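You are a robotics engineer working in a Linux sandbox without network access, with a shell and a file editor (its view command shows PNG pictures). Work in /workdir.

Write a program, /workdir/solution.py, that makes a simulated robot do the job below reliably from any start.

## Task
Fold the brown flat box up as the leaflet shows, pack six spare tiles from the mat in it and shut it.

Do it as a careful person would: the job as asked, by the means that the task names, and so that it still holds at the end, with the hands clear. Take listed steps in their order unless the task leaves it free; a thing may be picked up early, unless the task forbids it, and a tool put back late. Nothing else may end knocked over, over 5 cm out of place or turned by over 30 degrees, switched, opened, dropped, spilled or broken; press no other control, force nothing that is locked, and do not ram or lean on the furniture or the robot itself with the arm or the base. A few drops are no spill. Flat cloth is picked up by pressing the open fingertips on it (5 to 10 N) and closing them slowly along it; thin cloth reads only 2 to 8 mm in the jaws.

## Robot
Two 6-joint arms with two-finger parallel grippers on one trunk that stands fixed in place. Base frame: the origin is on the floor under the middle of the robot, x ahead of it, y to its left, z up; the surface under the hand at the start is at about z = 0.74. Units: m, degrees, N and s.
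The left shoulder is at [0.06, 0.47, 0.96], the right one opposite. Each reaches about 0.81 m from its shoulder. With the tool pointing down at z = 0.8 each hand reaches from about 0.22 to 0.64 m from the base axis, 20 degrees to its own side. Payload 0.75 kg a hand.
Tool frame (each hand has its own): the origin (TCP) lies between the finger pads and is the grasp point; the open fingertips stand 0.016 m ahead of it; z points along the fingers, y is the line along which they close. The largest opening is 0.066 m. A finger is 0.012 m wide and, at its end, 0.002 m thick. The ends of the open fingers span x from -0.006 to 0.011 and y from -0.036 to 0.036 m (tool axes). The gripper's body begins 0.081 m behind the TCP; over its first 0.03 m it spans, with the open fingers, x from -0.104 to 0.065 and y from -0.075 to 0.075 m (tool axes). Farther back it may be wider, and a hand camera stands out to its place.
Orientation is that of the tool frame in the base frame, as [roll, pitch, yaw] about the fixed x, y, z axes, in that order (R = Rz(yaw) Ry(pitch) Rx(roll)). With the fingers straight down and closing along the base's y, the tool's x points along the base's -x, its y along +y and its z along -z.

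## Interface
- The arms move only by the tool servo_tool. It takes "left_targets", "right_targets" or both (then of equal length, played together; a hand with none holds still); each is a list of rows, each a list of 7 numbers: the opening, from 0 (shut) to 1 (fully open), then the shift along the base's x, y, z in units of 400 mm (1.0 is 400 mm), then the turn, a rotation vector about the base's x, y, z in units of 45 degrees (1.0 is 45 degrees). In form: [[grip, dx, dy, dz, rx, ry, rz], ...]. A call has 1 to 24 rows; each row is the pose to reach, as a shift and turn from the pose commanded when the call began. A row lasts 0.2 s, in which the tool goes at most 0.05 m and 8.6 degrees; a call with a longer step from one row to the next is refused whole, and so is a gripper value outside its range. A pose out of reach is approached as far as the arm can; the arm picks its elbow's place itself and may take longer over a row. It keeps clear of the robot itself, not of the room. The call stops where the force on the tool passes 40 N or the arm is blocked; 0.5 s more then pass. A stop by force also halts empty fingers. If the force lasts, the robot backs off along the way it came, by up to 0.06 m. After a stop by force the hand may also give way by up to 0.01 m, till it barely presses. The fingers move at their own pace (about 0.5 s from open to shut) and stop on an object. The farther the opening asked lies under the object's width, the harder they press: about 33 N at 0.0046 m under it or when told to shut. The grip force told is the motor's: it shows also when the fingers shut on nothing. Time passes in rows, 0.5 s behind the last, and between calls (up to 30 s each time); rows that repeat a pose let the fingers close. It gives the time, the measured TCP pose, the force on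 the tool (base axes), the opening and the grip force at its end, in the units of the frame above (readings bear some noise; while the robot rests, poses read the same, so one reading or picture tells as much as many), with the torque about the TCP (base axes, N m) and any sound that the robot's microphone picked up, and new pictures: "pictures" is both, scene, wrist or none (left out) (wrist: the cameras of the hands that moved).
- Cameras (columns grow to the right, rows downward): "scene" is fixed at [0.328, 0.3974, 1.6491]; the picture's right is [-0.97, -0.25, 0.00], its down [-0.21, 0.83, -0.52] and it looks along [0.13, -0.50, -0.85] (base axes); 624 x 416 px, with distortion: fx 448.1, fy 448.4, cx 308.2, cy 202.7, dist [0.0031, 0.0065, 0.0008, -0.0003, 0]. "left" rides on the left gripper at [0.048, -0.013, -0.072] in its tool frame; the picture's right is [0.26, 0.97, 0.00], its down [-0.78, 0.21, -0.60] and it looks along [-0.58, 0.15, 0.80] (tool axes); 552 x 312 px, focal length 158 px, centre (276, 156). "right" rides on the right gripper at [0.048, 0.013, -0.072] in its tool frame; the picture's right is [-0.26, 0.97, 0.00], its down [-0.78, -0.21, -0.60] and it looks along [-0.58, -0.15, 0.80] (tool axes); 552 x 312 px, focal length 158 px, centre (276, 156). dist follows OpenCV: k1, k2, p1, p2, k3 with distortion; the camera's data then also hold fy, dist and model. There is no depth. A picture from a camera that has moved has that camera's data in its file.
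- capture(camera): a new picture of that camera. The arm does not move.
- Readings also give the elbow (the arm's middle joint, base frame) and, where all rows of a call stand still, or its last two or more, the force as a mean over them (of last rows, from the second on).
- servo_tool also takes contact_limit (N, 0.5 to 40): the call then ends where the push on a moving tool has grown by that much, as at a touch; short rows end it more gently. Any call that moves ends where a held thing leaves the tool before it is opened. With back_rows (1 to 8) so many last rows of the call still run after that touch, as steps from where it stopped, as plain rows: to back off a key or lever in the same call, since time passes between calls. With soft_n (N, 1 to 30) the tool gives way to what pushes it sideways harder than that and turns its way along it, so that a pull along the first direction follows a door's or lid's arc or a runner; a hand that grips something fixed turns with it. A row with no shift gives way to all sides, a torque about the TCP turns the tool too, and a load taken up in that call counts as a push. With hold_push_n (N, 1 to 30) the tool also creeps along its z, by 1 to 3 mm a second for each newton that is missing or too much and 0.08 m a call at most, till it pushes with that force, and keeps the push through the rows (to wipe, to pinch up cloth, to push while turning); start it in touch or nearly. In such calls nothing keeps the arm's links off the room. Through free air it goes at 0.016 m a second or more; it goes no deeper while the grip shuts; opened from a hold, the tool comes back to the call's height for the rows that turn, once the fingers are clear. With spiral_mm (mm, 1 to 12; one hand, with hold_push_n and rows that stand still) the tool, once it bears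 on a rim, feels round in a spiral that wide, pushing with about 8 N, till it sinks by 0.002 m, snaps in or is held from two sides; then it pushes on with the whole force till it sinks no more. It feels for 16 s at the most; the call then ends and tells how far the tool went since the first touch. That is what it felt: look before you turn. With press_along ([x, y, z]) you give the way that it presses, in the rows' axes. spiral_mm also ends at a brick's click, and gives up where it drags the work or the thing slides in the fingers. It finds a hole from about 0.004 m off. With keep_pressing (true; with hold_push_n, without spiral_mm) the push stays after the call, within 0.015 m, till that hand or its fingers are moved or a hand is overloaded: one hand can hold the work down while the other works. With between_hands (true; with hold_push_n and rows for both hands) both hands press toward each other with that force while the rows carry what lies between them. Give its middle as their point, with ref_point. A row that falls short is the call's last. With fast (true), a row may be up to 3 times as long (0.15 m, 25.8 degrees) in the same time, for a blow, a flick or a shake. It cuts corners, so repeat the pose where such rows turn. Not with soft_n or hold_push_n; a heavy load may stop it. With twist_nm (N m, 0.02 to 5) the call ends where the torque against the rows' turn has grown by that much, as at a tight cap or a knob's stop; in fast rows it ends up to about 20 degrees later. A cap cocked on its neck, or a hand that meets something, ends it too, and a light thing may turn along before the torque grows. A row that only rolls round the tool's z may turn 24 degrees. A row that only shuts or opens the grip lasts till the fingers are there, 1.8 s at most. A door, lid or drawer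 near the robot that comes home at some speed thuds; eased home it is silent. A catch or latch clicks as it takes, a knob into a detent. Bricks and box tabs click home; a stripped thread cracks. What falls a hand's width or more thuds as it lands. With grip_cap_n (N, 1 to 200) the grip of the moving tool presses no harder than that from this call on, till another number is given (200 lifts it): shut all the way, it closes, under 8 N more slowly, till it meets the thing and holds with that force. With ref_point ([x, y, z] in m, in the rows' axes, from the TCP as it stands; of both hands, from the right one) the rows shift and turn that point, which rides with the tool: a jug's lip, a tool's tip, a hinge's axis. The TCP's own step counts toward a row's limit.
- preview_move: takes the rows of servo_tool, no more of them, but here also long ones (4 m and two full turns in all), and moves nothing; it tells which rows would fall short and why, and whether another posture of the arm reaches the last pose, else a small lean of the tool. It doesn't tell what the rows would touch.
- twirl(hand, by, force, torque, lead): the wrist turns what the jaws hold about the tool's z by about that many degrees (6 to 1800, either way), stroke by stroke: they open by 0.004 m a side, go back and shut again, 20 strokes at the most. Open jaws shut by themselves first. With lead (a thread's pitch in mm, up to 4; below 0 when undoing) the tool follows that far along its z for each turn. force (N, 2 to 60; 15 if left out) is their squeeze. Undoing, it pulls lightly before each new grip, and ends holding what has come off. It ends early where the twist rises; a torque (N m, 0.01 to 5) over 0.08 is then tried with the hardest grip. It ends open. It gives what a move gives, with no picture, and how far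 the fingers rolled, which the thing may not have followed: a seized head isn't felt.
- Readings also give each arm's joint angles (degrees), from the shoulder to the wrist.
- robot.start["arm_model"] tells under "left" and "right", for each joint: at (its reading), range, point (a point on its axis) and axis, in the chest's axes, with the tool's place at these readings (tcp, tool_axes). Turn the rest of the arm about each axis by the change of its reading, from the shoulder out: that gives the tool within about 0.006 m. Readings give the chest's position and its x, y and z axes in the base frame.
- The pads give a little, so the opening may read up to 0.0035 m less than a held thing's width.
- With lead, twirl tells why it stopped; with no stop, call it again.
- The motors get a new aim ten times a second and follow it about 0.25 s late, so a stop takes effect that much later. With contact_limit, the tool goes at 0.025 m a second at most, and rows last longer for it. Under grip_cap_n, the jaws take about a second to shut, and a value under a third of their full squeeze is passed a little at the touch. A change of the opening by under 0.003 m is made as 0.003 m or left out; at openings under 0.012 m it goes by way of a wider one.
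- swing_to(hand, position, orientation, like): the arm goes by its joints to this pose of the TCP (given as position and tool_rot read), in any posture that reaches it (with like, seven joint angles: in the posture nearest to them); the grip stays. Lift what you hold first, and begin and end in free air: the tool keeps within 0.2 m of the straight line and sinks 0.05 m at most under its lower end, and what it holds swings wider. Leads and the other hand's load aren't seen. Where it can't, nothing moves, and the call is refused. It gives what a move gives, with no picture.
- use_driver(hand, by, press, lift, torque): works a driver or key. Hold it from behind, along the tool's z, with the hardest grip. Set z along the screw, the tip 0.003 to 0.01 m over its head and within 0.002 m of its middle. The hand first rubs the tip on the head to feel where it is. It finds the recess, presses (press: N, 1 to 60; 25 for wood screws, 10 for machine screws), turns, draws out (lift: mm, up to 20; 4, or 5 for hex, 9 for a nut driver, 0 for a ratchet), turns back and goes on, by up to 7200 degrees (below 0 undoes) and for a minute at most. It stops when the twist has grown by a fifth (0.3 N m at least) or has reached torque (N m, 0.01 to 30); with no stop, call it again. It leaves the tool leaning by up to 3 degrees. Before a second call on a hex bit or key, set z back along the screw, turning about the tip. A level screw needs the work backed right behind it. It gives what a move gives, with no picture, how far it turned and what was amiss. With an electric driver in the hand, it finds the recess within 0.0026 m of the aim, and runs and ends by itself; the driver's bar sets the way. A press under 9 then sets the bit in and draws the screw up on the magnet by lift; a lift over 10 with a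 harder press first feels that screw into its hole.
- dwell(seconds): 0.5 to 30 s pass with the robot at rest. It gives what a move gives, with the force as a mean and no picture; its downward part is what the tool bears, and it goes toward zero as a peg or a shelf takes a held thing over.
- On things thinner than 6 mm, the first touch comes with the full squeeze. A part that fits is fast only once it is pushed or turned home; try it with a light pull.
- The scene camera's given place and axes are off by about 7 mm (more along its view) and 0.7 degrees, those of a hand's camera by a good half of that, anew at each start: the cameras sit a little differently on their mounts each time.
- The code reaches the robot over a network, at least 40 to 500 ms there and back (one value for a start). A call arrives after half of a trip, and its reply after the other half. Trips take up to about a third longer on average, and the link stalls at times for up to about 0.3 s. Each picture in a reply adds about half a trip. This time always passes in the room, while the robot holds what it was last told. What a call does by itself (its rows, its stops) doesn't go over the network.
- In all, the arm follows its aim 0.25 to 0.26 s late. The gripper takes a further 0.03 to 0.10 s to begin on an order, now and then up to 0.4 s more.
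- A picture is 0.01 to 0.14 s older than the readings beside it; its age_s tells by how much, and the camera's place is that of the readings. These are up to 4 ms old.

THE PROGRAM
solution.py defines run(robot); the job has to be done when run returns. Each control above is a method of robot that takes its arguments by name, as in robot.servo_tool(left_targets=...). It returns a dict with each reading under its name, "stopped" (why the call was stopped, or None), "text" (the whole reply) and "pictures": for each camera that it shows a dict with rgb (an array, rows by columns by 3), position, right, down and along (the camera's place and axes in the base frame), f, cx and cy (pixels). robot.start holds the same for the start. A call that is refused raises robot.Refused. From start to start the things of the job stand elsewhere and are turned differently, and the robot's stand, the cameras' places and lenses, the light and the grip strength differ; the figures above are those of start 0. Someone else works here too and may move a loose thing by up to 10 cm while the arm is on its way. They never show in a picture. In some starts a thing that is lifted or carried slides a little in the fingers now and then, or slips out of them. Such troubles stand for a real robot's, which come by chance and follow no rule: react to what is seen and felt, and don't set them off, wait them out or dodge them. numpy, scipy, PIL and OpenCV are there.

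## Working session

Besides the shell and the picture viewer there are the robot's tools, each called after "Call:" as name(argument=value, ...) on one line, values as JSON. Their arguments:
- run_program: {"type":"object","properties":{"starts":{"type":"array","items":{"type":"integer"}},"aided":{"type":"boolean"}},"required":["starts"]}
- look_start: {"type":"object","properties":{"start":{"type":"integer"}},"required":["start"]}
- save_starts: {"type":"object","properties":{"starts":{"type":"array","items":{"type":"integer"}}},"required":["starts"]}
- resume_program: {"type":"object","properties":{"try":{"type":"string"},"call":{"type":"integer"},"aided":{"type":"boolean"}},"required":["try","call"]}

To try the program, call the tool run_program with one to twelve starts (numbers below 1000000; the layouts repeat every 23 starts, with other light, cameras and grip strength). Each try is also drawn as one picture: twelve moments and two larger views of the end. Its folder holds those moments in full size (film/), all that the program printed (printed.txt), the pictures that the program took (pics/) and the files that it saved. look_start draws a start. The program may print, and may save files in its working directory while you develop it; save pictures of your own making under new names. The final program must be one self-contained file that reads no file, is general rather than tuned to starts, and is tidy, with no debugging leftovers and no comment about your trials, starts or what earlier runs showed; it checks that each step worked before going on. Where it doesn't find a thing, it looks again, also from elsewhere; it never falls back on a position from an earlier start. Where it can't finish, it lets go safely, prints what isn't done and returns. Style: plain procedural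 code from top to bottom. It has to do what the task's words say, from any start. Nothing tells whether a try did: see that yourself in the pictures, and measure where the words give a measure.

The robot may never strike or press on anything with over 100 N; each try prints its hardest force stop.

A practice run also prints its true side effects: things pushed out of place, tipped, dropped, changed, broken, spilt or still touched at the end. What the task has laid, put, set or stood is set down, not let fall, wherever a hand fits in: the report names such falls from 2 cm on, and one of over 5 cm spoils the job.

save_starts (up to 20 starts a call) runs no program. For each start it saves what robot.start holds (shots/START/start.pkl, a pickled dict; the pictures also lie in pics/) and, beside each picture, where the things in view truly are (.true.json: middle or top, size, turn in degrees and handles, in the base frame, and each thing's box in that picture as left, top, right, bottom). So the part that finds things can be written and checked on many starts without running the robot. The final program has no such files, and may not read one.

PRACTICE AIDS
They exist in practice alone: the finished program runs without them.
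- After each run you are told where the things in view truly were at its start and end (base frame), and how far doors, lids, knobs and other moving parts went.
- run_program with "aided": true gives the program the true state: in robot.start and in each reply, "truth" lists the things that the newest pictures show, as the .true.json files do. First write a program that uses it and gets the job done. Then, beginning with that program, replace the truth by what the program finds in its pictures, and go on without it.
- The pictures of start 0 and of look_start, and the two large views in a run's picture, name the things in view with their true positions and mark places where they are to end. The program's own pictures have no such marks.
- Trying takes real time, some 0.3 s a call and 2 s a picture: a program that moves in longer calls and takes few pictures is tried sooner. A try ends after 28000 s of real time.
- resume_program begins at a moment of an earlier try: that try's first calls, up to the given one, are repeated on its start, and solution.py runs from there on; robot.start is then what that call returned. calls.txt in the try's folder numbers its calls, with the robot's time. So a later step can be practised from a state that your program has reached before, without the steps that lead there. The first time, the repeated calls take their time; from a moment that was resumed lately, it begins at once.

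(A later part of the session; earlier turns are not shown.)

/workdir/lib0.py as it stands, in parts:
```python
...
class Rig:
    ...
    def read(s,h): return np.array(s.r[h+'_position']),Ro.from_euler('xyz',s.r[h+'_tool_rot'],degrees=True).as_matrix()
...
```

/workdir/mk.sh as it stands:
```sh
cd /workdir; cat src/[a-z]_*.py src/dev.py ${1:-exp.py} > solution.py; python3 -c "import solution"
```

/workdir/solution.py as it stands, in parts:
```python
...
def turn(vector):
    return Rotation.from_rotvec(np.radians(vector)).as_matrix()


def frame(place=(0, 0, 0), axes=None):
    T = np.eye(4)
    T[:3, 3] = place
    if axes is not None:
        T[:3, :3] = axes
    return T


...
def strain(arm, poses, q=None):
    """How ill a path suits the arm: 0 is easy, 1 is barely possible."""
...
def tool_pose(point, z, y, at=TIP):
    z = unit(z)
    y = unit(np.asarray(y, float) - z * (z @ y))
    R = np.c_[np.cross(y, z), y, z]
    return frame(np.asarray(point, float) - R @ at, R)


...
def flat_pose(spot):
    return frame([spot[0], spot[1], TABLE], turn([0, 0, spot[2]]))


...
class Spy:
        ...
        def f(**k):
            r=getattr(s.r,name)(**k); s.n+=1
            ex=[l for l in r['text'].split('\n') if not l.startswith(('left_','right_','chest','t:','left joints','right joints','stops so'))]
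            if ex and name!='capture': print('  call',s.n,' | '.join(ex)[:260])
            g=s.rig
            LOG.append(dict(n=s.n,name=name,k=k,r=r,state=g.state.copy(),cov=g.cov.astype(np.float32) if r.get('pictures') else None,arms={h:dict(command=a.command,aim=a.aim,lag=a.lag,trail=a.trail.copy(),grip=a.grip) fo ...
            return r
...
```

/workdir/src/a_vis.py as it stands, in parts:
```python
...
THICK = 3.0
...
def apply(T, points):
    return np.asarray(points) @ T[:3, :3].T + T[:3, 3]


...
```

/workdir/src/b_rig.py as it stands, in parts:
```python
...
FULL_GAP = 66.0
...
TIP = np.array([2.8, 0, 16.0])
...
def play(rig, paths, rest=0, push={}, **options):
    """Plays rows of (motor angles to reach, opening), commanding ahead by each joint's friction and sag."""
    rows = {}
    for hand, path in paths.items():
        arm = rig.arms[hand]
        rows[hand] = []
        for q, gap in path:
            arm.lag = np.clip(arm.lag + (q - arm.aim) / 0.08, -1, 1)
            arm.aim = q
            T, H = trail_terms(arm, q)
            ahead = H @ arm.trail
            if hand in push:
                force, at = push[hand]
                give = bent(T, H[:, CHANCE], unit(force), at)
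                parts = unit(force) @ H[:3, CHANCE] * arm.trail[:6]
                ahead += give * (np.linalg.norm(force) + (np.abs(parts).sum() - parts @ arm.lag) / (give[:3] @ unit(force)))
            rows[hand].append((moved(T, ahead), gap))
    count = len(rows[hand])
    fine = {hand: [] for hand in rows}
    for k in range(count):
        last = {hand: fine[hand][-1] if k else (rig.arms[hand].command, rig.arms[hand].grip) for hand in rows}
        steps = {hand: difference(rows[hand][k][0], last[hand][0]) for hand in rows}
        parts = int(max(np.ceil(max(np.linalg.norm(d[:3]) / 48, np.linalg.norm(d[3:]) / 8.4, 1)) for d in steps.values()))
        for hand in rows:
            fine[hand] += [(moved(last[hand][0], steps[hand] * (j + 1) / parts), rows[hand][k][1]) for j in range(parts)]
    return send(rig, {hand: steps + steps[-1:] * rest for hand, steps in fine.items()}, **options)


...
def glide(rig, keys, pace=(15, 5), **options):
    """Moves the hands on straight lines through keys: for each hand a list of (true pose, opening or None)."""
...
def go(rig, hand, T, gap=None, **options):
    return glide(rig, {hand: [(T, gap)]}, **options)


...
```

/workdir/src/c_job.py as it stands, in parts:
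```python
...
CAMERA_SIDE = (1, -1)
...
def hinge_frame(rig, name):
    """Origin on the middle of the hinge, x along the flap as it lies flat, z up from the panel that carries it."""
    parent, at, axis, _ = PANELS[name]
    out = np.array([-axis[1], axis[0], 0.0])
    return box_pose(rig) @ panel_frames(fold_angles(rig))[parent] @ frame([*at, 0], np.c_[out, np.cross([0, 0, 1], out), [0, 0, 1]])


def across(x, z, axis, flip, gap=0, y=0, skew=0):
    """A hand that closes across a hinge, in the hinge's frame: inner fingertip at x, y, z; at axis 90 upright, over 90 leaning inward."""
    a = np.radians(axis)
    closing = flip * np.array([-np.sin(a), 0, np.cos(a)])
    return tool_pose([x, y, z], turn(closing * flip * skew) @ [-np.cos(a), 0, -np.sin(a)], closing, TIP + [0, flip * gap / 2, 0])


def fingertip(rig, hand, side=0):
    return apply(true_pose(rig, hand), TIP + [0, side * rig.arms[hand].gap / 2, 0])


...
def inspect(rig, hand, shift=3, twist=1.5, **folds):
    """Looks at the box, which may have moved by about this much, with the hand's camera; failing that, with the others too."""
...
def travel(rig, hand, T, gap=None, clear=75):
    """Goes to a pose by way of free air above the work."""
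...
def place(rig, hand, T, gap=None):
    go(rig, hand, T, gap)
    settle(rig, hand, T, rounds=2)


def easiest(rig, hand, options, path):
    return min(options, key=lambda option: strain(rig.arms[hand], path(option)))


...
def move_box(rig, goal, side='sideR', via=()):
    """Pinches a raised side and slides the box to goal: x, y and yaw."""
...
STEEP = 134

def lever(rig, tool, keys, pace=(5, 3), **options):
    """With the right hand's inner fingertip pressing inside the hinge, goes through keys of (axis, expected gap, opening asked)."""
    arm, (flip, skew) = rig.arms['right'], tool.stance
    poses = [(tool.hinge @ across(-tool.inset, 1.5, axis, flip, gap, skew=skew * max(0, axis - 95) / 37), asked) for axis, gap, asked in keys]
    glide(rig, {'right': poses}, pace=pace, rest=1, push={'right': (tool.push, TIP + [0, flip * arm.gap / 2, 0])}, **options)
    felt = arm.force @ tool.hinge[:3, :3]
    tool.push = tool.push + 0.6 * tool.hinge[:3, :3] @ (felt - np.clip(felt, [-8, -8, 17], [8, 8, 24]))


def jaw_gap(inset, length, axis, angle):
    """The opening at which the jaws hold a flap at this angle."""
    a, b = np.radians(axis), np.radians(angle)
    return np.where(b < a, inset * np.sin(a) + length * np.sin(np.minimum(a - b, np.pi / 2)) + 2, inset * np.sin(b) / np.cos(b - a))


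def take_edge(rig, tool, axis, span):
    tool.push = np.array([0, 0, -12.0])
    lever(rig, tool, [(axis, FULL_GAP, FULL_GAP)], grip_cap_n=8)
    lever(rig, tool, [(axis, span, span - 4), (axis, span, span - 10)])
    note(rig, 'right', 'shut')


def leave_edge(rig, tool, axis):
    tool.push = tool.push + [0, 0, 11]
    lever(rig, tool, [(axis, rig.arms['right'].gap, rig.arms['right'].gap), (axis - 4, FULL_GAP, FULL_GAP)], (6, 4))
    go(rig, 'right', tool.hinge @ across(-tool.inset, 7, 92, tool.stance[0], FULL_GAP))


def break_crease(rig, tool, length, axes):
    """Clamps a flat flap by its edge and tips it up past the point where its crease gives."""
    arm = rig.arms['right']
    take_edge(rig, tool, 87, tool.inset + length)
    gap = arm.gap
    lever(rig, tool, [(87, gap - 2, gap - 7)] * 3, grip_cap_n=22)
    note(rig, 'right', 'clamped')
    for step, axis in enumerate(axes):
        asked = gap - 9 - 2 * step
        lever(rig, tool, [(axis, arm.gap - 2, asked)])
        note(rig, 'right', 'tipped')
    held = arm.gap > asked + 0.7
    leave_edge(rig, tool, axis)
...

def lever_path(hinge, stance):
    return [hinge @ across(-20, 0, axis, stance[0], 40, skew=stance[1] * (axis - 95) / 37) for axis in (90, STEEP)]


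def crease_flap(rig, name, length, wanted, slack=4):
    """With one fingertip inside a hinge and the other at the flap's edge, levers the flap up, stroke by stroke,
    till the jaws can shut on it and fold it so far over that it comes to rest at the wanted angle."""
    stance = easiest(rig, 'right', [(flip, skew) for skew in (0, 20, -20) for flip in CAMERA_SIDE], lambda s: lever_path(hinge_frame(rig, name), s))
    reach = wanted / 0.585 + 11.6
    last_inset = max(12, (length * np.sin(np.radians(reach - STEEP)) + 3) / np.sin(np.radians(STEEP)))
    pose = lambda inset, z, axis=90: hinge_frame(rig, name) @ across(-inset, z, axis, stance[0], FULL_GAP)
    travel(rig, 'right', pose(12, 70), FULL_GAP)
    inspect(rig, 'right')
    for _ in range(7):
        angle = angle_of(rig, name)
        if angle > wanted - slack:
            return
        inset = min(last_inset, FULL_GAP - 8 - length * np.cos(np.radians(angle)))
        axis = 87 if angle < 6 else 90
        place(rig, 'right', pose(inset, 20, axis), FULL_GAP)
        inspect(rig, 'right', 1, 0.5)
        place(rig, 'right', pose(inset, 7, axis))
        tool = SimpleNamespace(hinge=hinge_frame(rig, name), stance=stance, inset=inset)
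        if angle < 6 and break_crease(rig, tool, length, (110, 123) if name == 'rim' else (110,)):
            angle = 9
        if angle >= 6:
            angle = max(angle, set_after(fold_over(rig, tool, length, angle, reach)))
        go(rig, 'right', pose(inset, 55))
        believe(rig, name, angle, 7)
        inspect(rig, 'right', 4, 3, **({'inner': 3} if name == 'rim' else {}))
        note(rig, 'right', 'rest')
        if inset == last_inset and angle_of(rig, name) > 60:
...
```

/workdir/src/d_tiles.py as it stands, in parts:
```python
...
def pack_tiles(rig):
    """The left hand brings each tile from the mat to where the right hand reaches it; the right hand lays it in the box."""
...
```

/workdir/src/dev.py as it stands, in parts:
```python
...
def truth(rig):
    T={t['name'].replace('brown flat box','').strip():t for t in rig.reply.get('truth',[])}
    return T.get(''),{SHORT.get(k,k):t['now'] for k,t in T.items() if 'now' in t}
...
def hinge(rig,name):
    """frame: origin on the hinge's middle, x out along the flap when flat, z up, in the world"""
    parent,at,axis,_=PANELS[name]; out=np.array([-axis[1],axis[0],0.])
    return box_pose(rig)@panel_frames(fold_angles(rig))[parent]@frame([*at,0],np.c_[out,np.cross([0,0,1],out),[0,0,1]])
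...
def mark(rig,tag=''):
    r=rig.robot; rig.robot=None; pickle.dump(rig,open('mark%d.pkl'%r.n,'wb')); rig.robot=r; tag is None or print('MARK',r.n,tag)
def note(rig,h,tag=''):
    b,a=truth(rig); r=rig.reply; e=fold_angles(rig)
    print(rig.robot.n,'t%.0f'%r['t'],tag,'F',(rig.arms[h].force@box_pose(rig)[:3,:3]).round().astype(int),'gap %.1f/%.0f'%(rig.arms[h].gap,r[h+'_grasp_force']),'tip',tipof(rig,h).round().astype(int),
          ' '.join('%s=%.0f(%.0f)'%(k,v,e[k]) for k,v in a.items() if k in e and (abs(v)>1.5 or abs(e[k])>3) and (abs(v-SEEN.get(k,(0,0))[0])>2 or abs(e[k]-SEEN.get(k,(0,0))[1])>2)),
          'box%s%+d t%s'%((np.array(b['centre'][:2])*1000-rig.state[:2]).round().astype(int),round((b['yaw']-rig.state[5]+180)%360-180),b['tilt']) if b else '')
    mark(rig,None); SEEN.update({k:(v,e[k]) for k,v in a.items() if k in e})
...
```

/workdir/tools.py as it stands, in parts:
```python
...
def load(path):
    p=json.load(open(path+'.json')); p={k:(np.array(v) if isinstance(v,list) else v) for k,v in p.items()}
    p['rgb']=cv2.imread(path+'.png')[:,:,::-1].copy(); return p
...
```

```bash
cd /workdir && head -95 runs/058_start12/printed.txt | cut -c1-170
```

```text
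402 t722 above rim F [-5  0 -1] gap 66.0/0 tip [  9 -60  85] rim=72(69) inner=106(103) front=90(90) sideR=90(90) sideL=90(90) bearR=84(84) bearL=83(82) box[-1 -3]-1 t0
  call 404 heard: click, click
404 t726 pressed F [ 2  1 21] gap 65.1/0 tip [  0 -69  46] rim=88(69) inner=91(103) box[-1 -3]-1 t0
True True 2
MARK 405 locked
415 t747 moved F [ 0  1 -2] gap 62.1/0 tip [101   1  71] rim=89(90) inner=90(90) box[ 1 -2]+0 t0
426 t767 shut F [ 7 -3 20] gap 53.4/6 tip [104 185   2]  box[-1 -1]+0 t0
427 t768 clamped F [11 -1 21] gap 51.3/15 tip [104 185   2]  box[ 0 -1]+0 t0
428 t771 tipped F [ 8 -3 22] gap 47.4/8 tip [101 186  12] wingR=34(0) box[ 0 -1]+0 t0
  call 431 stopped in row 3 (right hand): the force on the tool passed its limit at 40 N (the readings are from after the stop); the commanded pose is now the measured on
432 t778 shut F [ 2 -4 19] gap 47.4/0 tip [103 184   2] wingR=12(0) box[4 1]+0 t0
433 t780 lean F [12 -3 24] gap 42.6/8 tip [100 184   7] wingR=26(0) box[4 0]+0 t0
434 t782 lean F [13 -4 29] gap 41.1/8 tip [ 98 184  12] wingR=41(0) box[4 0]+0 t0
435 t785 lean F [ 9 -1 25] gap 39.0/7 tip [ 95 184  15] wingR=54(0) box[4 0]+0 t0
436 t788 lean F [ 9 -2 27] gap 36.6/9 tip [ 92 184  17] wingR=65(0) box[4 1]+1 t0
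437 t789 lean F [10 -3 27] gap 36.6/10 tip [ 92 184  17]  box[4 1]+1 t0
441 t795 rest F [-3  1 -1] gap 66.0/0 tip [114 180  61] wingR=33(32) box[ 2 -1]+0 t0
448 t805 shut F [ 3 -3 19] gap 45.6/5 tip [ 97 185   3] wingR=44(32) box[ 2 -2]+0 t0
449 t807 lean F [ 6 -3 20] gap 36.6/2 tip [ 92 186   7] wingR=72(32) box[ 2 -2]+0 t0
450 t809 lean F [ 5 -2 19] gap 25.5/0 tip [ 86 186   9] wingR=100(32) box[ 2 -2]+0 t0
451 t811 lean F [ 8 -1 22] gap 15.6/1 tip [ 80 186   9] wingR=129(32) box[ 2 -2]+0 t0
452 t813 lean F [12 -1 24] gap 7.2/7 tip [ 78 186   8] wingR=154(32) box[ 2 -2]+0 t0
453 t814 lean F [13 -3 29] gap 7.5/8 tip [ 77 185   7]  box[ 2 -2]+0 t0
457 t821 rest F [-3  2 -2] gap 65.7/0 tip [107 184  57] wingR=86(87) box[ 2 -1]+0 t0
471 t848 shut F [-4  1 19] gap 39.9/9 tip [-105  185    2]  box[-8 -4]-1 t0
472 t851 clamped F [-12   1  16] gap 36.6/13 tip [-106  185    2]  box[-8 -4]-1 t0
473 t853 tipped F [-11   2  16] gap 33.3/8 tip [-102  184    9] wingL=24(0) box[-13  -8]+0 t0
477 t862 shut F [ 6 -3 22] gap 36.9/4 tip [-102  186    2] wingL=6(0) box[-13  -8]-1 t0
478 t864 lean F [-11   2  15] gap 34.5/2 tip [-100  185    6] wingL=18(0) box[-14  -9]+0 t0
479 t866 lean F [-7  1 19] gap 33.6/7 tip [-100  185   10] wingL=29(0) box[-14  -9]+0 t0
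480 t868 lean F [-2  0 18] gap 32.7/4 tip [-98 185  13] wingL=38(0) box[-14  -9]+0 t0
481 t870 lean F [ 4 -1 22] gap 31.5/0 tip [-96 185  16] wingL=16(0) box[-14  -9]+0 t0
485 t877 rest F [ 0  0 -2] gap 65.7/0 tip [-125  186   53] wingL=16(15) box[-6 -3]+0 t0
492 t891 shut F [-2  0 20] gap 44.7/6 tip [-104  185    2]  box[-9 -4]+0 t0
493 t892 lean F [-9  2 20] gap 43.2/6 tip [-101  185    7] wingL=31(14) box[-9 -4]+0 t0
494 t894 lean F [-5  1 21] gap 41.4/5 tip [-99 185  11] wingL=47(14) box[-9 -4]+0 t0
495 t897 lean F [-8  2 17] gap 34.8/6 tip [-99 184  14] wingL=59(14) box[-9 -4]+0 t0
496 t899 lean F [-3  0 18] gap 33.0/0 tip [-97 184  16] wingL=70(14) box[-9 -4]+0 t0
500 t905 rest F [ 1  0 -2] gap 65.7/0 tip [-123  184   54] wingL=35(34) box[-6 -2]+0 t0
508 t920 shut F [ 0  0 21] gap 37.5/6 tip [-100  186    2]  box[-10  -4]+0 t0
509 t922 lean F [-3  1 20] gap 34.2/5 tip [-97 186   6] wingL=54(35) box[-9 -4]+0 t0
510 t924 lean F [-1  1 22] gap 30.6/0 tip [-94 185   9] wingL=72(35) box[-9 -4]+0 t0
511 t926 lean F [ 9 -2 21] gap 27.9/1 tip [-93 185  11] wingL=84(35) box[-9 -4]+0 t0
512 t928 lean F [ 5 -2 23] gap 32.4/0 tip [-93 185  16] wingL=81(35) box[-9 -4]+0 t0
516 t935 rest F [ 1  0 -2] gap 66.0/0 tip [-121  187   53] wingL=44(45) box[-7 -2]+0 t0
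529 t958 shut F [-3  1 18] gap 44.1/9 tip [  1 267   1]  box[-3 -1]+0 t0
530 t960 clamped F [-4  5 15] gap 40.5/10 tip [  1 268   1]  box[-4  0]+0 t0
531 t963 tipped F [-7  8 17] gap 34.5/0 tip [  1 264   9]  box[-4  0]+0 t0
535 t968 rest F [ 0 -1 -2] gap 66.0/0 tip [  1 283  54]  box[-3  0]+0 t0
540 t980 shut F [-4  2 17] gap 43.5/9 tip [  2 268   1]  box[-3  0]+0 t0
541 t981 clamped F [-6  7 19] gap 40.5/13 tip [  2 269   1]  box[-3  0]+0 t0
542 t984 tipped F [-6  7 16] gap 34.8/0 tip [  1 265   9]  box[-3  1]+0 t0
546 t989 rest F [ 0  0 -3] gap 66.0/0 tip [  1 280  53]  box[-2 -1]+0 t0
554 t1004 shut F [-1  1 16] gap 45.6/9 tip [  2 267   1]  box[-2 -1]+0 t0
555 t1006 clamped F [-3  2 19] gap 42.3/14 tip [  2 268   1]  box[-2  0]+0 t0
556 t1008 tipped F [-8  6 17] gap 36.6/0 tip [  1 265   9]  box[-2  0]+0 t0
560 t1013 rest F [ 1 -1 -2] gap 66.0/0 tip [  2 281  53]  box[-2  0]-1 t0
565 t1025 shut F [-6  3 19] gap 44.7/9 tip [  2 268   1]  box[-2 -1]-1 t0
566 t1027 clamped F [-5  5 15] gap 41.4/13 tip [  2 268   1]  box[-3  0]-1 t0
567 t1030 tipped F [-5  6 18] gap 35.7/0 tip [  1 265   9]  box[-3  0]-1 t0
571 t1035 rest F [ 1 -1 -2] gap 65.7/0 tip [  0 281  53]  box[-3  0]-1 t0
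579 t1050 shut F [-3  3 18] gap 45.0/8 tip [  1 268   1]  box[-1 -1]-1 t0
580 t1052 clamped F [-5  7 17] gap 41.7/13 tip [  1 269   2]  box[-1 -1]-1 t0
581 t1055 tipped F [-7  7 16] gap 36.0/0 tip [  0 265   9]  box[-1 -1]-1 t0
585 t1060 rest F [ 0  0 -2] gap 66.0/0 tip [  1 283  53]  box[-2  0]-1 t0
590 t1071 shut F [-2  1 20] gap 46.5/5 tip [  2 266   1]  box[-1  0]-1 t0
591 t1073 clamped F [-4  3 15] gap 43.2/13 tip [  3 267   1]  box[-2  1]-1 t0
592 t1076 tipped F [-5  5 20] gap 37.8/0 tip [  2 264   9]  box[-2  1]-1 t0
596 t1081 rest F [ 1  0 -2] gap 66.0/0 tip [  3 280  53]  box[-2 -1]+0 t0
603 t1095 shut F [-6  4 18] gap 45.0/9 tip [  1 269   1]  box[-1 -2]+0 t0
604 t1097 clamped F [-6  6 17] gap 41.4/10 tip [  2 269   1]  box[-2 -1]+0 t0
605 t1100 tipped F [-7  6 16] gap 34.5/0 tip [  2 264   9]  box[-2  0]-1 t0
609 t1105 rest F [ 1  0 -3] gap 66.0/0 tip [  2 282  54]  box[-2 -1]+0 t0
UNFINISHED the tuck would not take a crease
MARK 609 end
```

```bash
cd /workdir && cat runs/046_start14/printed.txt | cut -c1-170 | head -40; grep -n "tuck" runs/04[45]*/printed.txt | cut -c1-190 | head -30
```

```text
(1, 0)
599 t1214 shut in[-20.   2.] out[36. -0.] F [-4  1 20] gap 56.4/12 tip [  3 264   1] tuck=1(6) wingL=65(64) wingR=56(53) bearR=59(59) sideL=89(90) sideR=89(91) box[-1  0]
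600 t1217 97 in[-20.   3.] out[35. 10.] F [-7  4 23] gap 55.4/12 tip [  3 263   6] tuck=16(6) box[-1  0]+0 t0
601 t1219 110 in[-19.   3.] out[16. 16.] F [ 0 -6 19] gap 37.0/0 tip [  3 254   9] tuck=8(6) box[-1 -1]+0 t0
602 t1222 122 in[-12.   3.] out[-12.   3.] F [ 2 -2 15] gap 0.0/18 tip [  4 243   3]  box[ 1 -7]+0 t0
   FIX 605 tuck 8 16
605 t1228 rest F [ 0 -1 -2] gap 66.0/0 tip [  0 263  48] bearL=58(58) box[-3  0]+0 t0
611 t1241 shut in[-21.   2.] out[35.  3.] F [-7  2 19] gap 55.7/12 tip [  0 262   3]  box[-2  0]+0 t0
612 t1243 97 in[-21.   3.] out[34.  9.] F [-7  3 22] gap 55.2/10 tip [  0 262   6] tuck=19(9) box[-2  0]+0 t0
613 t1245 110 in[-20.   3.] out[29. 21.] F [-2  5 21] gap 52.2/6 tip [  0 259  12] tuck=40(9) box[-2  0]+0 t0
614 t1247 122 in[-20.   4.] out[21. 29.] F [ 5  2 24] gap 48.5/6 tip [  0 255  16] tuck=59(9) box[-2  0]+0 t0
615 t1250 134 in[-20.   4.] out[11. 34.] F [ 6  3 24] gap 43.0/7 tip [  0 251  19] tuck=77(9) box[-2  0]+0 t0
618 t1256 rest F [ 0  0 -3] gap 66.0/0 tip [ -4 267  48] tuck=38(37) box[-1  2]+1 t0
624 t1268 shut in[-22.   2.] out[27.  3.] F [-4  1 25] gap 48.8/6 tip [  2 257   3]  box[-1  2]+0 t0
625 t1270 97 in[-22.   3.] out[23.  8.] F [-3  0 27] gap 45.3/5 tip [  2 256   5] tuck=53(36) box[-1  2]+0 t0
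626 t1273 110 in[-22.   3.] out[ 4. 13.] F [ 1 -4 19] gap 27.8/3 tip [  2 247   8] tuck=95(36) box[-1  2]+0 t0
627 t1276 122 in[-21.   4.] out[-8. 12.] F [ 8 -1 24] gap 15.4/3 tip [  1 241   8] tuck=135(36) box[-1  2]+0 t0
628 t1278 134 in[-20.   4.] out[-15.   9.] F [ 8  3 26] gap 7.6/11 tip [  1 238   7] tuck=156(36) box[-1  2]+0 t0
   FIX 631 tuck 84 35
631 t1285 rest F [ 0  0 -3] gap 66.0/0 tip [  1 269  48] tuck=84(84) box[-3  0]+0 t0
MARK 631 end
runs/044_start14/printed.txt:35:493 t975 rest F [ 0 -1 -3] gap 49.7/0 tip [  2 271  50] tuck=0(4) box[0 1]+0 t0
runs/044_start14/printed.txt:44:   FIX 532 tuck 0 11
runs/044_start14/printed.txt:48:543 t1090 rest F [ 0 -1 -3] gap 49.7/0 tip [  4 272  49] tuck=0(6) box[-1  1]+0 t0
runs/044_start14/printed.txt:52:   FIX 561 tuck 0 7
runs/044_start14/printed.txt:55:569 t1145 rest F [ 0  0 -3] gap 49.7/0 tip [ -2 273  49] tuck=0(5) box[-2  1]+0 t0
runs/044_start14/printed.txt:62:UNFINISHED the tuck would not take a crease
runs/045_start14/printed.txt:2:598 t1213 shut in[-20.   2.] out[35.  0.] F [-4  3 22] gap 55.9/11 tip [  3 263   1] tuck=1(6) wingL=65(64) wingR=56(53) bearL=58(58) bearR=59(59) box[-2  1]+0
runs/045_start14/printed.txt:3:599 t1216 95 in[-21.   2.] out[35.  7.] F [-5  5 20] gap 55.4/11 tip [  3 262   5] tuck=14(6) box[-2  1]+0 t0
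runs/045_start14/printed.txt:4:600 t1218 102 in[-20.   3.] out[33. 14.] F [-7  5 20] gap 54.5/11 tip [  3 262   9] tuck=24(6) box[-2  1]+0 t0
runs/045_start14/printed.txt:5:601 t1220 116 in[-13.   4.] out[25. 23.] F [ 0  4 17] gap 43.0/7 tip [  3 261  13] tuck=39(6) box[-3  4]+0 t0
runs/045_start14/printed.txt:6:602 t1223 134 in[-9.  4.] out[-9.  4.] F [3 3 7] gap 0.0/19 tip [  7 246   4] tuck=15(6) box[-6 11]+0 t0
runs/045_start14/printed.txt:7:606 t1231 rest F [ 0 -1 -3] gap 66.0/0 tip [  1 284  49] tuck=14(12) box[-3  2]+0 t0
runs/045_start14/printed.txt:9:613 t1246 95 in[-22.   3.] out[33.  8.] F [-3  2 23] gap 54.3/12 tip [  3 261   5] tuck=23(13) box[-3  2]+0 t0
runs/045_start14/printed.txt:10:614 t1248 102 in[-22.   3.] out[30. 14.] F [-4  2 21] gap 52.9/10 tip [  3 260   9] tuck=34(13) box[-3  2]+0 t0
runs/045_start14/printed.txt:11:615 t1251 116 in[-8.  4.] out[21. 18.] F [ 3  6 15] gap 32.2/7 tip [  3 262  11] tuck=40(13) box[-5  9]+0 t0
runs/045_start14/printed.txt:12:616 t1255 134 in[-12.   4.] out[10. 26.] F [ 8  9 25] gap 31.5/11 tip [  2 254  15] tuck=57(13) box[-5 14]-1 t0
runs/045_start14/printed.txt:13:619 t1260 rest F [ 1 -1 -3] gap 65.5/0 tip [  0 283  50] tuck=26(24) box[-4  3]-1 t0
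runs/045_start14/printed.txt:15:628 t1278 95 in[-22.   3.] out[29.  7.] F [-2  1 25] gap 51.1/11 tip [  2 259   5] tuck=35(25) box[-3  2]-1 t0
runs/045_start14/printed.txt:16:629 t1279 102 in[-21.   3.] out[26. 13.] F [-4  3 20] gap 47.8/10 tip [  2 258   8] tuck=46(25) box[-3  2]-1 t0
runs/045_start14/printed.txt:17:630 t1282 116 in[-7.  4.] out[19. 17.] F [ 5  7 17] gap 29.2/12 tip [  3 261  10] tuck=53(25) box[-6  8]-1 t0
runs/045_start14/printed.txt:18:631 t1286 134 in[-13.   4.] out[ 8. 24.] F [ 6  9 24] gap 28.3/12 tip [  1 253  14] tuck=72(25) box[-7 13]-1 t0
runs/045_start14/printed.txt:19:634 t1292 rest F [ 0  0 -2] gap 66.0/0 tip [ -3 282  50] tuck=36(37) box[-2  3]+0 t0
```

```bash
cd /workdir && cat > exp.py <<'E'
RESUME=('058',516)
def experiment(rig):
    name,length='tuck',34.2; arm=rig.arms['right']
    stance = easiest(rig, 'right', [(flip, skew) for skew in (0, 20, -20) for flip in CAMERA_SIDE], lambda s: lever_path(hinge_frame(rig, name), s))
    pose = lambda inset, z, axis=90: hinge_frame(rig, name) @ across(-inset, z, axis, stance[0], FULL_GAP)
    travel(rig, 'right', pose(12, 70), FULL_GAP); inspect(rig, 'right')
    def step(tool,axis,gap,asked,**o):
        flip=stance[0]
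        glide(rig,{'right':[(tool.hinge@across(-tool.inset,1.5,axis,flip,gap),asked)]},pace=(5,3),rest=1,push={'right':(tool.push,TIP+[0,flip*arm.gap/2,0])},**o)
        H=np.linalg.inv(tool.hinge); b,a=truth(rig)
        print(rig.robot.n,axis,'F',(arm.force@tool.hinge[:3,:3]).round(),'gap %.1f/%.0f'%(arm.gap,rig.reply['right_grasp_force']),'in',apply(H,fingertip(rig,'right',flip))[[0,2]],'out',apply(H,fingertip(rig,'right',-flip))[[0,2]],'tuck %.1f lid %.1f'%(a.get('tuck',-99),a.get('lid',-99)))
    for inset,fz,ax0,cap in ((12,12,87,13),(22,12,87,13),(22,12,84,13),(22,20,85,18)):
        print('---',inset,fz,ax0,cap)
        place(rig,'right',pose(inset,20,ax0),FULL_GAP); inspect(rig,'right',1,.5); place(rig,'right',pose(inset,7,ax0))
        tool = SimpleNamespace(hinge=hinge_frame(rig, name), stance=stance, inset=inset,push=np.array([0,0,-fz/2.]))
        step(tool,ax0,66,66,grip_cap_n=8); tool.push=tool.push*2; step(tool,ax0,66,66)
        step(tool,ax0,inset+length,inset+length-8); g=arm.gap
        step(tool,ax0,g-1,g-7,grip_cap_n=cap)
        for ax in (90,93,96,99,102): 
            step(tool,ax,arm.gap-1,g-10)
            if arm.gap<g-9.3: break
        leave_edge(rig,tool,ax); inspect(rig,'right',2,1,tuck=3); note(rig,'right','rest')
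        if truth(rig)[1].get('tuck',0)>4: break
E
sh mk.sh
```

```text
(no output)
```

Call:
resume_program(try="058_start12", call=516, aided=true)

```text
start 12: the program ran to its end; ended at 1018 s after 65 calls; force stops 1, the hardest at 40 N; side effects: none; picture: runs/059_start12/film.png
truly, at the start (base frame, m): brown flat box middle [0.406, -0.203, 0.741], turned -130.0 degrees; spare tile middle [0.325, 0.159, 0.757], turned -80.0 degrees; brown flat box inside top [0.408, -0.204, 0.743], turned -130.0 degrees; spare tile middle [0.494, 0.175, 0.757], turned -87.0 degrees; spare tile middle [0.333, 0.075, 0.757], turned -90.0 degrees; spare tile middle [0.418, 0.083, 0.757], turned -77.0 degrees; spare tile middle [0.41, 0.167, 0.757], turned -82.0 degrees; spare tile middle [0.502, 0.092, 0.757], turned -89.0 degrees; brown flat box front wall middle [0.333, -0.141, 0.741], turned to -0.0 degrees (shut 90.0, open 0.0); mat middle [0.414, 0.125, 0.744], turned -84.0 degrees; brown flat box wall top middle [0.314, -0.125, 0.741], turned to -0.0 degrees (shut 90.0, open 0.0); brown flat box inner wall middle [0.295, -0.11, 0.741], turned to 0.0 degrees (shut 90.0, open 0.0); brown flat box right front ear middle [0.252, -0.234, 0.741], turned to -0.0 degrees (shut 90.0, open 0.0); brown flat box left front ear middle [0.41, -0.046, 0.741], turned to -0.0 degrees (shut 90.0, open 0.0); brown flat box right side middle [0.327, -0.297, 0.741], turned to 0.0 degrees (shut 90.0, open 0.0); brown flat box left side middle [0.485, -0.109, 0.741], turned to 0.0 degrees (shut 90.0, open 0.0)
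truly, at the end (base frame, m): brown flat box middle [0.364, -0.179, 0.742], turned -145.0 degrees; brown flat box inside top [0.365, -0.18, 0.743], turned -145.0 degrees; spare tile middle [0.494, 0.175, 0.757], turned -87.0 degrees; spare tile middle [0.502, 0.092, 0.757], turned -89.0 degrees; brown flat box lid flap middle [0.52, -0.402, 0.743], turned to 5.3 degrees (shut 90.0, open 0.0); brown flat box lid middle [0.471, -0.331, 0.741], turned to 0.0 degrees (shut 90.0, open 0.0); brown flat box left lid wing middle [0.561, -0.271, 0.753], turned to 44.2 degrees (shut 90.0, open 0.0); brown flat box right lid wing middle [0.392, -0.39, 0.758], turned to 85.4 degrees (shut 90.0, open 0.0); brown flat box back wall middle [0.419, -0.257, 0.742], turned to -0.0 degrees (shut 90.0, open 0.0); brown flat box left back ear middle [0.47, -0.195, 0.763], turned to 82.6 degrees (shut 90.0, open 0.0); brown flat box right back ear middle [0.342, -0.283, 0.763], turned to 83.7 degrees (shut 90.0, open 0.0); brown flat box left side middle [0.447, -0.12, 0.763], turned to 89.2 degrees (shut 90.0, open 0.0); mat middle [0.414, 0.125, 0.744], turned -84.0 degrees; brown flat box right side middle [0.28, -0.237, 0.763], turned to 89.5 degrees (shut 90.0, open 0.0); brown flat box inner wall middle [0.325, -0.124, 0.764], turned to 90.2 degrees (shut 90.0, open 0.0); brown flat box wall top middle [0.323, -0.121, 0.785], turned to 88.8 degrees (shut 90.0, open 0.0)
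truly, parts that move: brown flat box front wall turns from 90 (shut) to 0 (open) degrees: -0 at the start, -0 to 90 on the way, 89.3 at the end; brown flat box wall top turns from 90 (shut) to 0 (open) degrees: -0 at the start, -0 to 88.9 on the way, 88.8 at the end; brown flat box inner wall turns from 90 (shut) to 0 (open) degrees: 0 at the start, 0 to 109.3 on the way, 90.2 at the end; brown flat box right front ear turns from 90 (shut) to 0 (open) degrees: -0 at the start, -0 to -0 on the way, -0 at the end; brown flat box left front ear turns from 90 (shut) to 0 (open) degrees: -0 at the start, -0 to -0 on the way, -0 at the end; brown flat box right side turns from 90 (shut) to 0 (open) degrees: 0 at the start, 0 to 90 on the way, 89.5 at the end; brown flat box left side turns from 90 (shut) to 0 (open) degrees: 0 at the start, 0 to 89.9 on the way, 89.2 at the end; brown flat box right back ear turns from 90 (shut) to 0 (open) degrees: 83.8 at the start, 83.7 to 83.8 on the way, 83.7 at the end
lid -0.0
534 99 F [ 5.  6. 17.] gap 40.5/0 in [-9.5  1. ] out [30.5  7.3] tuck 0.1 lid -0.0
537 t962 rest F [ 5 -2  1] gap 66.0/0 tip [  0 279   8] wingR=85(86) wingL=44(45) bearL=83(83) bearR=84(84) sideL=89(90) sideR=90(88) inner=90(90) box[-3  1]+0 t0
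--- 22 12 87 13
544 87 F [-2. -3. 13.] gap 65.4/0 in [-23.1   1.4] out [42.2 -2.2] tuck 0.1 lid 0.0
545 87 F [-3. -3. 19.] gap 65.1/0 in [-22.7   1.1] out [42.3 -2.3] tuck 0.1 lid 0.0
546 87 F [ 3.  4. 20.] gap 55.5/6 in [-19.8   0.8] out [35.7 -1.8] tuck 0.2 lid -0.0
547 87 F [ 4.  4. 18.] gap 55.2/12 in [-19.8   0.8] out [35.4 -1.5] tuck 0.5 lid -0.0
548 90 F [ 5.  6. 17.] gap 55.2/12 in [-19.7   0.8] out [35.5  1.4] tuck 5.4 lid -0.0
549 93 F [ 5.  7. 17.] gap 54.9/12 in [-19.8   0.8] out [35.   3.9] tuck 9.6 lid -0.0
550 96 F [ 6.  7. 18.] gap 54.6/10 in [-19.6   1. ] out [34.7  6.6] tuck 14.0 lid -0.0
551 99 F [ 3.  5. 17.] gap 45.9/0 in [-19.2   1. ] out [26.2  8. ] tuck 0.1 lid -0.0
554 t983 rest F [ 4 -3  2] gap 66.0/0 tip [  1 268   9]  box[-2  0]+0 t0
--- 22 12 84 13
558 84 F [-1. -0. 18.] gap 65.4/0 in [-20.6   4.6] out [44.4 -1.9] tuck 0.1 lid 0.0
559 84 F [ 0.  2. 22.] gap 65.4/0 in [-20.5   4.3] out [44.6 -2. ] tuck 0.1 lid 0.0
560 84 F [ 8.  7. 13.] gap 49.8/4 in [-7.   1.7] out [42.7 -1.7] tuck 0.1 lid 0.0
561 84 F [11.  9. 15.] gap 43.8/4 in [-5.9  1.3] out [37.8 -1.7] tuck 0.1 lid 0.0
562 90 F [ 9.  5. 16.] gap 40.5/0 in [-11.2   1. ] out [29.3  1.5] tuck 1.6 lid -0.0
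563 93 F [ 9.  6. 16.] gap 39.6/0 in [-13.1   1.1] out [26.4  3.6] tuck 1.4 lid -0.0
566 t999 rest F [-5  2 -3] gap 66.0/0 tip [  1 279   6]  box[-2  4]+0 t0
--- 22 20 85 18
570 85 F [ -8. -11.  23.] gap 64.8/0 in [-21.    3.8] out [43.6 -1.4] tuck 1.4 lid 0.0
571 85 F [-7. -9. 30.] gap 64.8/0 in [-20.9   3.1] out [43.7 -1.5] tuck 1.4 lid 0.0
572 85 F [ 7.  6. 26.] gap 55.8/7 in [-12.4   1.3] out [43.3 -1.6] tuck 1.4 lid 0.0
573 85 F [ 7.  6. 27.] gap 51.3/7 in [-10.2   1.2] out [41.  -1.5] tuck 1.4 lid -0.0
574 90 F [11.  9. 25.] gap 47.4/6 in [-10.2   1.5] out [37.2  2.5] tuck 7.5 lid -0.0
575 93 F [13.  9. 24.] gap 47.1/5 in [-11.2   1.4] out [35.8  4.7] tuck 11.3 lid -0.0
576 96 F [12.  8. 25.] gap 47.1/4 in [-12.4   1.4] out [34.4  6.8] tuck 14.9 lid -0.0
577 99 F [13.  9. 26.] gap 46.8/4 in [-12.5   1.4] out [33.6  9.2] tuck 19.2 lid -0.0
578 102 F [12.  8. 25.] gap 46.5/3 in [-12.9   1.5] out [32.6 11.2] tuck 22.6 lid -0.0
581 t1018 rest F [ 4 -2  1] gap 66.0/0 tip [ -2 273  10] tuck=5(2) box[-2  2]-1 t0
MARK 581 end
```

```bash
cd /workdir
python3 - <<'E'
s=open('src/b_rig.py').read()
s=s.replace("max(np.linalg.norm(d[:3]) / 48, np.linalg.norm(d[3:]) / 8.4, 1)","max(np.linalg.norm(d[:3]) / (7 if push else 45), np.linalg.norm(d[3:]) / 8, 1)")
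open('src/b_rig.py','w').write(s)
s=open('src/c_job.py').read()
a=s.index('def lever(');b=s.index('def lever_path')
s=s[:a]+'''def lever(rig, tool, keys, pace=(5, 3), **options):
    """With the right hand's inner fingertip pressing inside the hinge, goes through keys of (axis, expected gap, opening asked)."""
    arm, (flip, skew) = rig.arms['right'], tool.stance
    poses = [(tool.hinge @ across(-tool.inset, 1.5, axis, flip, gap, skew=skew * max(0, axis - 95) / 37), asked) for axis, gap, asked in keys]
    glide(rig, {'right': poses}, pace=pace, rest=1, push={'right': (tool.hinge[:3, :3] @ tool.push, TIP + [0, flip * arm.gap / 2, 0])}, **options)
    felt = arm.force @ tool.hinge[:3, :3]
    tool.push = tool.push + 0.6 * (felt - np.clip(felt, [-8, -8, tool.press - 3], [13, 8, tool.press + 3]))


def jaw_gap(inset, length, axis, angle):
    """The opening at which the jaws hold a flap at this angle."""
    a, b = np.radians(axis), np.radians(angle)
    return np.where(b < a, inset * np.sin(a) + length * np.sin(np.minimum(a - b, np.pi / 2)) + 2, inset * np.sin(b) / np.cos(b - a))


def take_edge(rig, tool, axis, span):
    tool.push, tool.press, wide = np.array([0, 0, -10.0]), 20, min(FULL_GAP, span + 12)
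    lever(rig, tool, [(axis, wide, wide)], grip_cap_n=8)
    lever(rig, tool, [(axis, span, span - 4), (axis, span, span - 10)])
    note(rig, 'right', 'shut')


def leave_edge(rig, tool, axis):
    tool.push = np.array([0, 0, -1.0])
    lever(rig, tool, [(axis, rig.arms['right'].gap, rig.arms['right'].gap), (axis - 4, FULL_GAP, FULL_GAP)], (6, 4))
    go(rig, 'right', tool.hinge @ across(-tool.inset, 7, 92, tool.stance[0], FULL_GAP))


def level_axis(span):
    """The lean at which one fingertip is on the card and the other just above the table."""
    return 90.4 - np.degrees(THICK / span)


def break_crease(rig, tool, length, axes):
    """Clamps a flat flap by its edge and tips it up past the point where its crease gives."""
    arm, level = rig.arms['right'], level_axis(tool.inset + length)
    take_edge(rig, tool, level, tool.inset + length)
    gap, tool.press = arm.gap, 27
    tool.push += [0, 0, -6]
    lever(rig, tool, [(level, gap, gap - 4)])
    tool.push += [-6, 0, 0]
    lever(rig, tool, [(level, gap - 1, gap - 10)] * 2, grip_cap_n=17)
    note(rig, 'right', 'clamped')
    for step, axis in enumerate(axes):
        asked = gap - 11 - 2 * step
        lever(rig, tool, [(axis, arm.gap - 1.5, asked)])
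        note(rig, 'right', 'tipped')
    held = arm.gap > asked + 0.7
    leave_edge(rig, tool, axis)
    return held


def fold_over(rig, tool, length, angle, reach):
    """Leans the hand and shuts the jaws step by step on a flap's edge. Returns how far the flap went."""
    arm, axis = rig.arms['right'], 90
    least = float(jaw_gap(tool.inset, length, STEEP, reach)) - 1 if reach < STEEP else 0
    take_edge(rig, tool, axis, tool.inset + length * np.cos(np.radians(angle)))
    if angle < 20:
        tool.push += [-3, 0, 0]
    for _ in range(12):
        axis, gap = min(STEEP, axis + 11), arm.gap
        lever(rig, tool, [(axis, max(0, gap - 4), min(gap - 3, max(least, gap - 11)) if axis < STEEP else max(least, gap - 11))])
        note(rig, 'right', 'lean')
        if arm.gap < 2 or (axis == STEEP and gap - arm.gap < 2):
            break
    reached = 0 if arm.gap < 2 else np.argmin(np.abs(jaw_gap(tool.inset, length, axis, np.arange(170)) - arm.gap))
    leave_edge(rig, tool, axis)
    return reached


'''+s[b:]
s=s.replace("last_inset = max(12, (","last_inset = max(20, (")
s=s.replace("        axis = 87 if angle < 6 else 90\n","        axis = level_axis(inset + length) if angle < 6 else 90\n")
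s=s.replace("(110, 123) if name == 'rim' else (110,)","(108, 123) if name == 'rim' else (108,)")
open('src/c_job.py','w').write(s)
E
cat > exp.py <<'E'
RESUME=('058',516)
def experiment(rig):
    crease_flap(rig,'tuck',34.2,45,8); mark(rig,'flaps')
    move_box(rig,(368,-195,216))
    pack_tiles(rig); mark(rig,'tiles')
E
sh mk.sh
```

```text
(no output)
```

Call:
resume_program(try="058_start12", call=516, aided=true)

```text
start 12: the program ran to its end; ended at 1235 s after 154 calls; force stops 0; side effects: none; picture: runs/060_start12/film.png
truly, at the start (base frame, m): brown flat box middle [0.406, -0.203, 0.741], turned -130.0 degrees; spare tile middle [0.325, 0.159, 0.757], turned -80.0 degrees; brown flat box inside top [0.408, -0.204, 0.743], turned -130.0 degrees; spare tile middle [0.494, 0.175, 0.757], turned -87.0 degrees; spare tile middle [0.333, 0.075, 0.757], turned -90.0 degrees; spare tile middle [0.418, 0.083, 0.757], turned -77.0 degrees; spare tile middle [0.41, 0.167, 0.757], turned -82.0 degrees; spare tile middle [0.502, 0.092, 0.757], turned -89.0 degrees; brown flat box front wall middle [0.333, -0.141, 0.741], turned to -0.0 degrees (shut 90.0, open 0.0); mat middle [0.414, 0.125, 0.744], turned -84.0 degrees; brown flat box wall top middle [0.314, -0.125, 0.741], turned to -0.0 degrees (shut 90.0, open 0.0); brown flat box inner wall middle [0.295, -0.11, 0.741], turned to 0.0 degrees (shut 90.0, open 0.0); brown flat box right front ear middle [0.252, -0.234, 0.741], turned to -0.0 degrees (shut 90.0, open 0.0); brown flat box left front ear middle [0.41, -0.046, 0.741], turned to -0.0 degrees (shut 90.0, open 0.0); brown flat box right side middle [0.327, -0.297, 0.741], turned to 0.0 degrees (shut 90.0, open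 0.0); brown flat box left side middle [0.485, -0.109, 0.741], turned to 0.0 degrees (shut 90.0, open 0.0)
truly, at the end (base frame, m): brown flat box middle [0.368, -0.197, 0.741], turned -144.0 degrees; spare tile middle [0.313, -0.217, 0.752], turned -144.0 degrees; brown flat box inside top [0.369, -0.199, 0.743], turned -144.0 degrees; spare tile middle [0.357, -0.183, 0.752], turned -145.0 degrees; spare tile middle [0.405, -0.151, 0.752], turned -146.0 degrees; spare tile middle [0.418, 0.083, 0.757], turned -77.0 degrees; spare tile middle [0.41, 0.167, 0.757], turned -82.0 degrees; spare tile middle [0.502, 0.092, 0.757], turned -89.0 degrees; brown flat box left side middle [0.451, -0.138, 0.763], turned to 89.2 degrees (shut 90.0, open 0.0); brown flat box wall top middle [0.327, -0.14, 0.785], turned to 88.8 degrees (shut 90.0, open 0.0); brown flat box inner wall middle [0.329, -0.143, 0.764], turned to 90.2 degrees (shut 90.0, open 0.0); brown flat box front wall middle [0.325, -0.137, 0.763], turned to 89.3 degrees (shut 90.0, open 0.0); brown flat box left back ear middle [0.474, -0.212, 0.763], turned to 82.7 degrees (shut 90.0, open 0.0); brown flat box back wall middle [0.424, -0.275, 0.741], turned to 0.0 degrees (shut 90.0, open 0.0); brown flat box right side middle [0.285, -0.256, 0.763], turned to 89.4 degrees (shut 90.0, open 0.0); brown flat box right back ear middle [0.348, -0.302, 0.763], turned to 83.7 degrees (shut 90.0, open 0.0)
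truly, parts that move: brown flat box front wall turns from 90 (shut) to 0 (open) degrees: -0 at the start, -0 to 89.3 on the way, 89.3 at the end; brown flat box wall top turns from 90 (shut) to 0 (open) degrees: -0 at the start, -0 to 88.8 on the way, 88.8 at the end; brown flat box inner wall turns from 90 (shut) to 0 (open) degrees: 0 at the start, 0 to 90.2 on the way, 90.2 at the end; brown flat box right front ear turns from 90 (shut) to 0 (open) degrees: -0 at the start, -0 to 89.5 on the way, 89.5 at the end; brown flat box left front ear turns from 90 (shut) to 0 (open) degrees: -0 at the start, -0 to -0 on the way, -0 at the end; brown flat box right side turns from 90 (shut) to 0 (open) degrees: 0 at the start, 0 to 89.5 on the way, 89.4 at the end; brown flat box left side turns from 90 (shut) to 0 (open) degrees: 0 at the start, 0 to 89.2 on the way, 89.2 at the end; brown flat box left lid wing turns from 90 (shut) to 0 (open) degrees: 44.3 at the start, 44.2 to 44.3 on the way, 44.2 at the end
529 t959 shut F [-2  1 16] gap 55.2/8 tip [  4 263   1] wingR=85(86) wingL=44(45) bearR=84(84) bearL=83(83) sideR=90(88) sideL=89(90) box[-2 -2]+0 t0
531 t962 clamped F [-1 11 22] gap 54.9/16 tip [  4 262   1]  box[-2  0]+0 t0
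532 t965 tipped F [-5 11 26] gap 52.5/15 tip [  4 259  11] tuck=31(0) box[-2  1]-1 t0
536 t977 shut F [-3  2 18] gap 53.1/9 tip [  2 261   2] tuck=10(0) box[-1  3]+0 t0
537 t980 lean F [-3 10 17] gap 51.6/10 tip [  3 259   7] tuck=26(0) box[0 6]-1 t0
538 t982 lean F [-3  8 17] gap 49.2/7 tip [  2 255  12] tuck=43(0) box[0 7]-1 t0
539 t984 lean F [ 2  6 17] gap 42.3/6 tip [  2 255  15] tuck=56(0) box[0 7]-1 t0
540 t986 lean F [ 0  5 19] gap 39.0/3 tip [  1 252  17] tuck=69(0) box[0 7]-1 t0
541 t987 lean F [ 1  8 20] gap 39.0/3 tip [  2 252  18]  box[0 7]-1 t0
545 t994 rest F [ 0 -1 -2] gap 66.0/0 tip [  4 274  54] tuck=36(39) box[-1  3]-1 t0
MARK 545 flaps
   FIX box 557
557 t1015 moved F [ 1  1 -3] gap 62.1/0 tip [96 -3 71] sideR=89(85) rim=89(90) inner=90(90) front=89(90) box[0 0]+0 t0
570 t1041 gripped F [ 0 -3  3] gap 44.4/21 tip [-131 -245   13]  box[0 0]+0 t0
575 t1050 lowered F [-1 -5  3] gap 44.4/22 tip [ -70 -125    6]  box[0 0]+0 t0
589 t1078 gripped F [4 0 3] gap 44.4/22 tip [ -74 -122    6]  box[0 0]+0 t0
593 t1088 lowered F [ 2  1 10] gap 44.4/23 tip [ 53 -17   9]  box[0 0]+0 t0
597 slot (53, -17) seen [ 56. -16.] true [[58, -14, 12]]
610 t1114 gripped F [ 2 -1  7] gap 44.4/22 tip [-165 -317   11] sideR=89(88) fearR=90(90) box[-1 -3]+0 t0
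615 t1124 lowered F [ 0 -4  3] gap 44.4/23 tip [ -64 -126    5]  box[-1 -3]+0 t0
626 t1149 gripped F [-2 -1  6] gap 44.4/23 tip [ -71 -123    6]  box[-1 -3]+0 t0
629 t1158 lowered F [ 1  1 10] gap 44.4/23 tip [  0 -17   9]  box[-1 -3]+0 t0
633 slot (0, -17) seen [  2. -18.] true [[63, -14, 12], [7, -17, 12]]
645 t1183 gripped F [ 1 -2  5] gap 44.4/22 tip [-307 -237   12]  box[-5 -4]+1 t0
651 t1195 lowered F [ 0 -3  1] gap 44.4/23 tip [ -59 -125    6]  box[-5 -4]+1 t0
662 t1221 gripped F [5 2 1] gap 44.4/22 tip [ -64 -123    5]  box[-5 -4]+1 t0
665 t1229 lowered F [1 1 9] gap 44.4/22 tip [-53 -16   8]  box[-5 -4]+1 t0
669 slot (-53, -17) seen [-56. -16.] true [[5, -17, 12], [-53, -15, 12]]
UNFINISHED only 3 tiles are in the box
MARK 670 end
```

```bash
cd /workdir && cat > src/e_lid.py <<'E'


# ---------------------------------------------------------------- the lid
def polar(radius, angle, centre=(0, 0)):
    return centre[0] + radius * np.cos(np.radians(angle)), centre[1] + radius * np.sin(np.radians(angle))


def at_back(xz, axis, flip=1):
    """The right hand behind the box, its fingertips at x, z from the back wall's hinge; in the box's frame."""
    return frame([0, 74, THICK / 2], turn([0, 0, 90])) @ across(*xz, axis, flip)


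def at_tuck(back):
    return at_back(polar(21, 55 + back, polar(181.3, back)), 57 + 0.84 * back)


def on_lid(rise, radius=95):
    """The right hand's shut fingertips on the lid, which stands so many degrees open."""
    return at_back(polar(radius, 178 - rise, (0, 43.3)), 62)


def at_wing(rise, out, flip=-1):
    """The left hand's shut fingertips on the left wing, so far outside the place where it hangs square."""
    y, z = polar(22, 270 - rise, polar(100, 180 - rise, (0, 44.8)))
    back = np.array([-0.47, -0.7, 0.53])
    return tool_pose([-99.5 - out, 74 + y, z], -back, flip * np.cross(-back, [0, 0, 1]))


def at_flap(y, z):
    return tool_pose([0, y, z], turn([50, 0, 0]) @ [0, 0, -1], [-1, 0, 0])


SIDE_GRIP = tool_pose([-101.5, -25, 26], turn([40, 0, 0]) @ [0, 0, -1], [-1, 0, 0])
E
cat > scan6.py <<'E'
from solution import *
import sys
rig=pickle.load(open('runs/060_start12/mark670.pkl','rb'))
R,L=rig.arms['right'],rig.arms['left']
for spot in eval(sys.argv[1]):
    B=flat_pose(spot); f=lambda arm,P:'%.2f'%min(9.99,strain(arm,[B@p for p in P]))
    print(spot,'hold',f(L,[SIDE_GRIP]),'lift',f(R,[at_tuck(a) for a in (0,20,40,60,75,90)]),
      'paddle',f(R,[at_back(polar(r,a),55) for r,a in ((200,39),(172,43),(160,65),(155,88))]+[on_lid(e) for e in (75,50,25,0)]),
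      'wing',[f(L,[at_wing(e,o,fl) for e,o in ((55,35),(55,0),(28,0),(28,20))]) for fl in (1,-1)],'flap',f(L,[at_flap(-125,95),at_flap(-57,60)]))
print(at_wing(50,0,-1)[:3,:3],SIDE_GRIP[:3,:3])
E
sh mk.sh; python3 scan6.py "[(368,-195,216),(360,-170,216),(350,-165,222),(360,-180,225),(350,-150,230)]"
```

```text
(368, -195, 216) hold 0.55 lift 0.37 paddle 0.20 wing ['0.55', '0.56'] flap 0.33
(360, -170, 216) hold 0.37 lift 0.33 paddle 0.19 wing ['0.36', '0.36'] flap 0.31
(350, -165, 222) hold 0.31 lift 0.44 paddle 0.22 wing ['0.31', '0.32'] flap 0.34
(360, -180, 225) hold 0.35 lift 0.80 paddle 0.27 wing ['0.36', '0.36'] flap 0.34
(350, -150, 230) hold 0.26 lift 3.74 paddle 0.34 wing ['0.40', '0.41'] flap 0.56
[[-0.3 -0.8  0.5]
 [-0.4  0.6  0.7]
 [-0.8 -0.  -0.5]] [[-0.  -1.   0. ]
 [-0.8  0.   0.6]
 [-0.6  0.  -0.8]]
```

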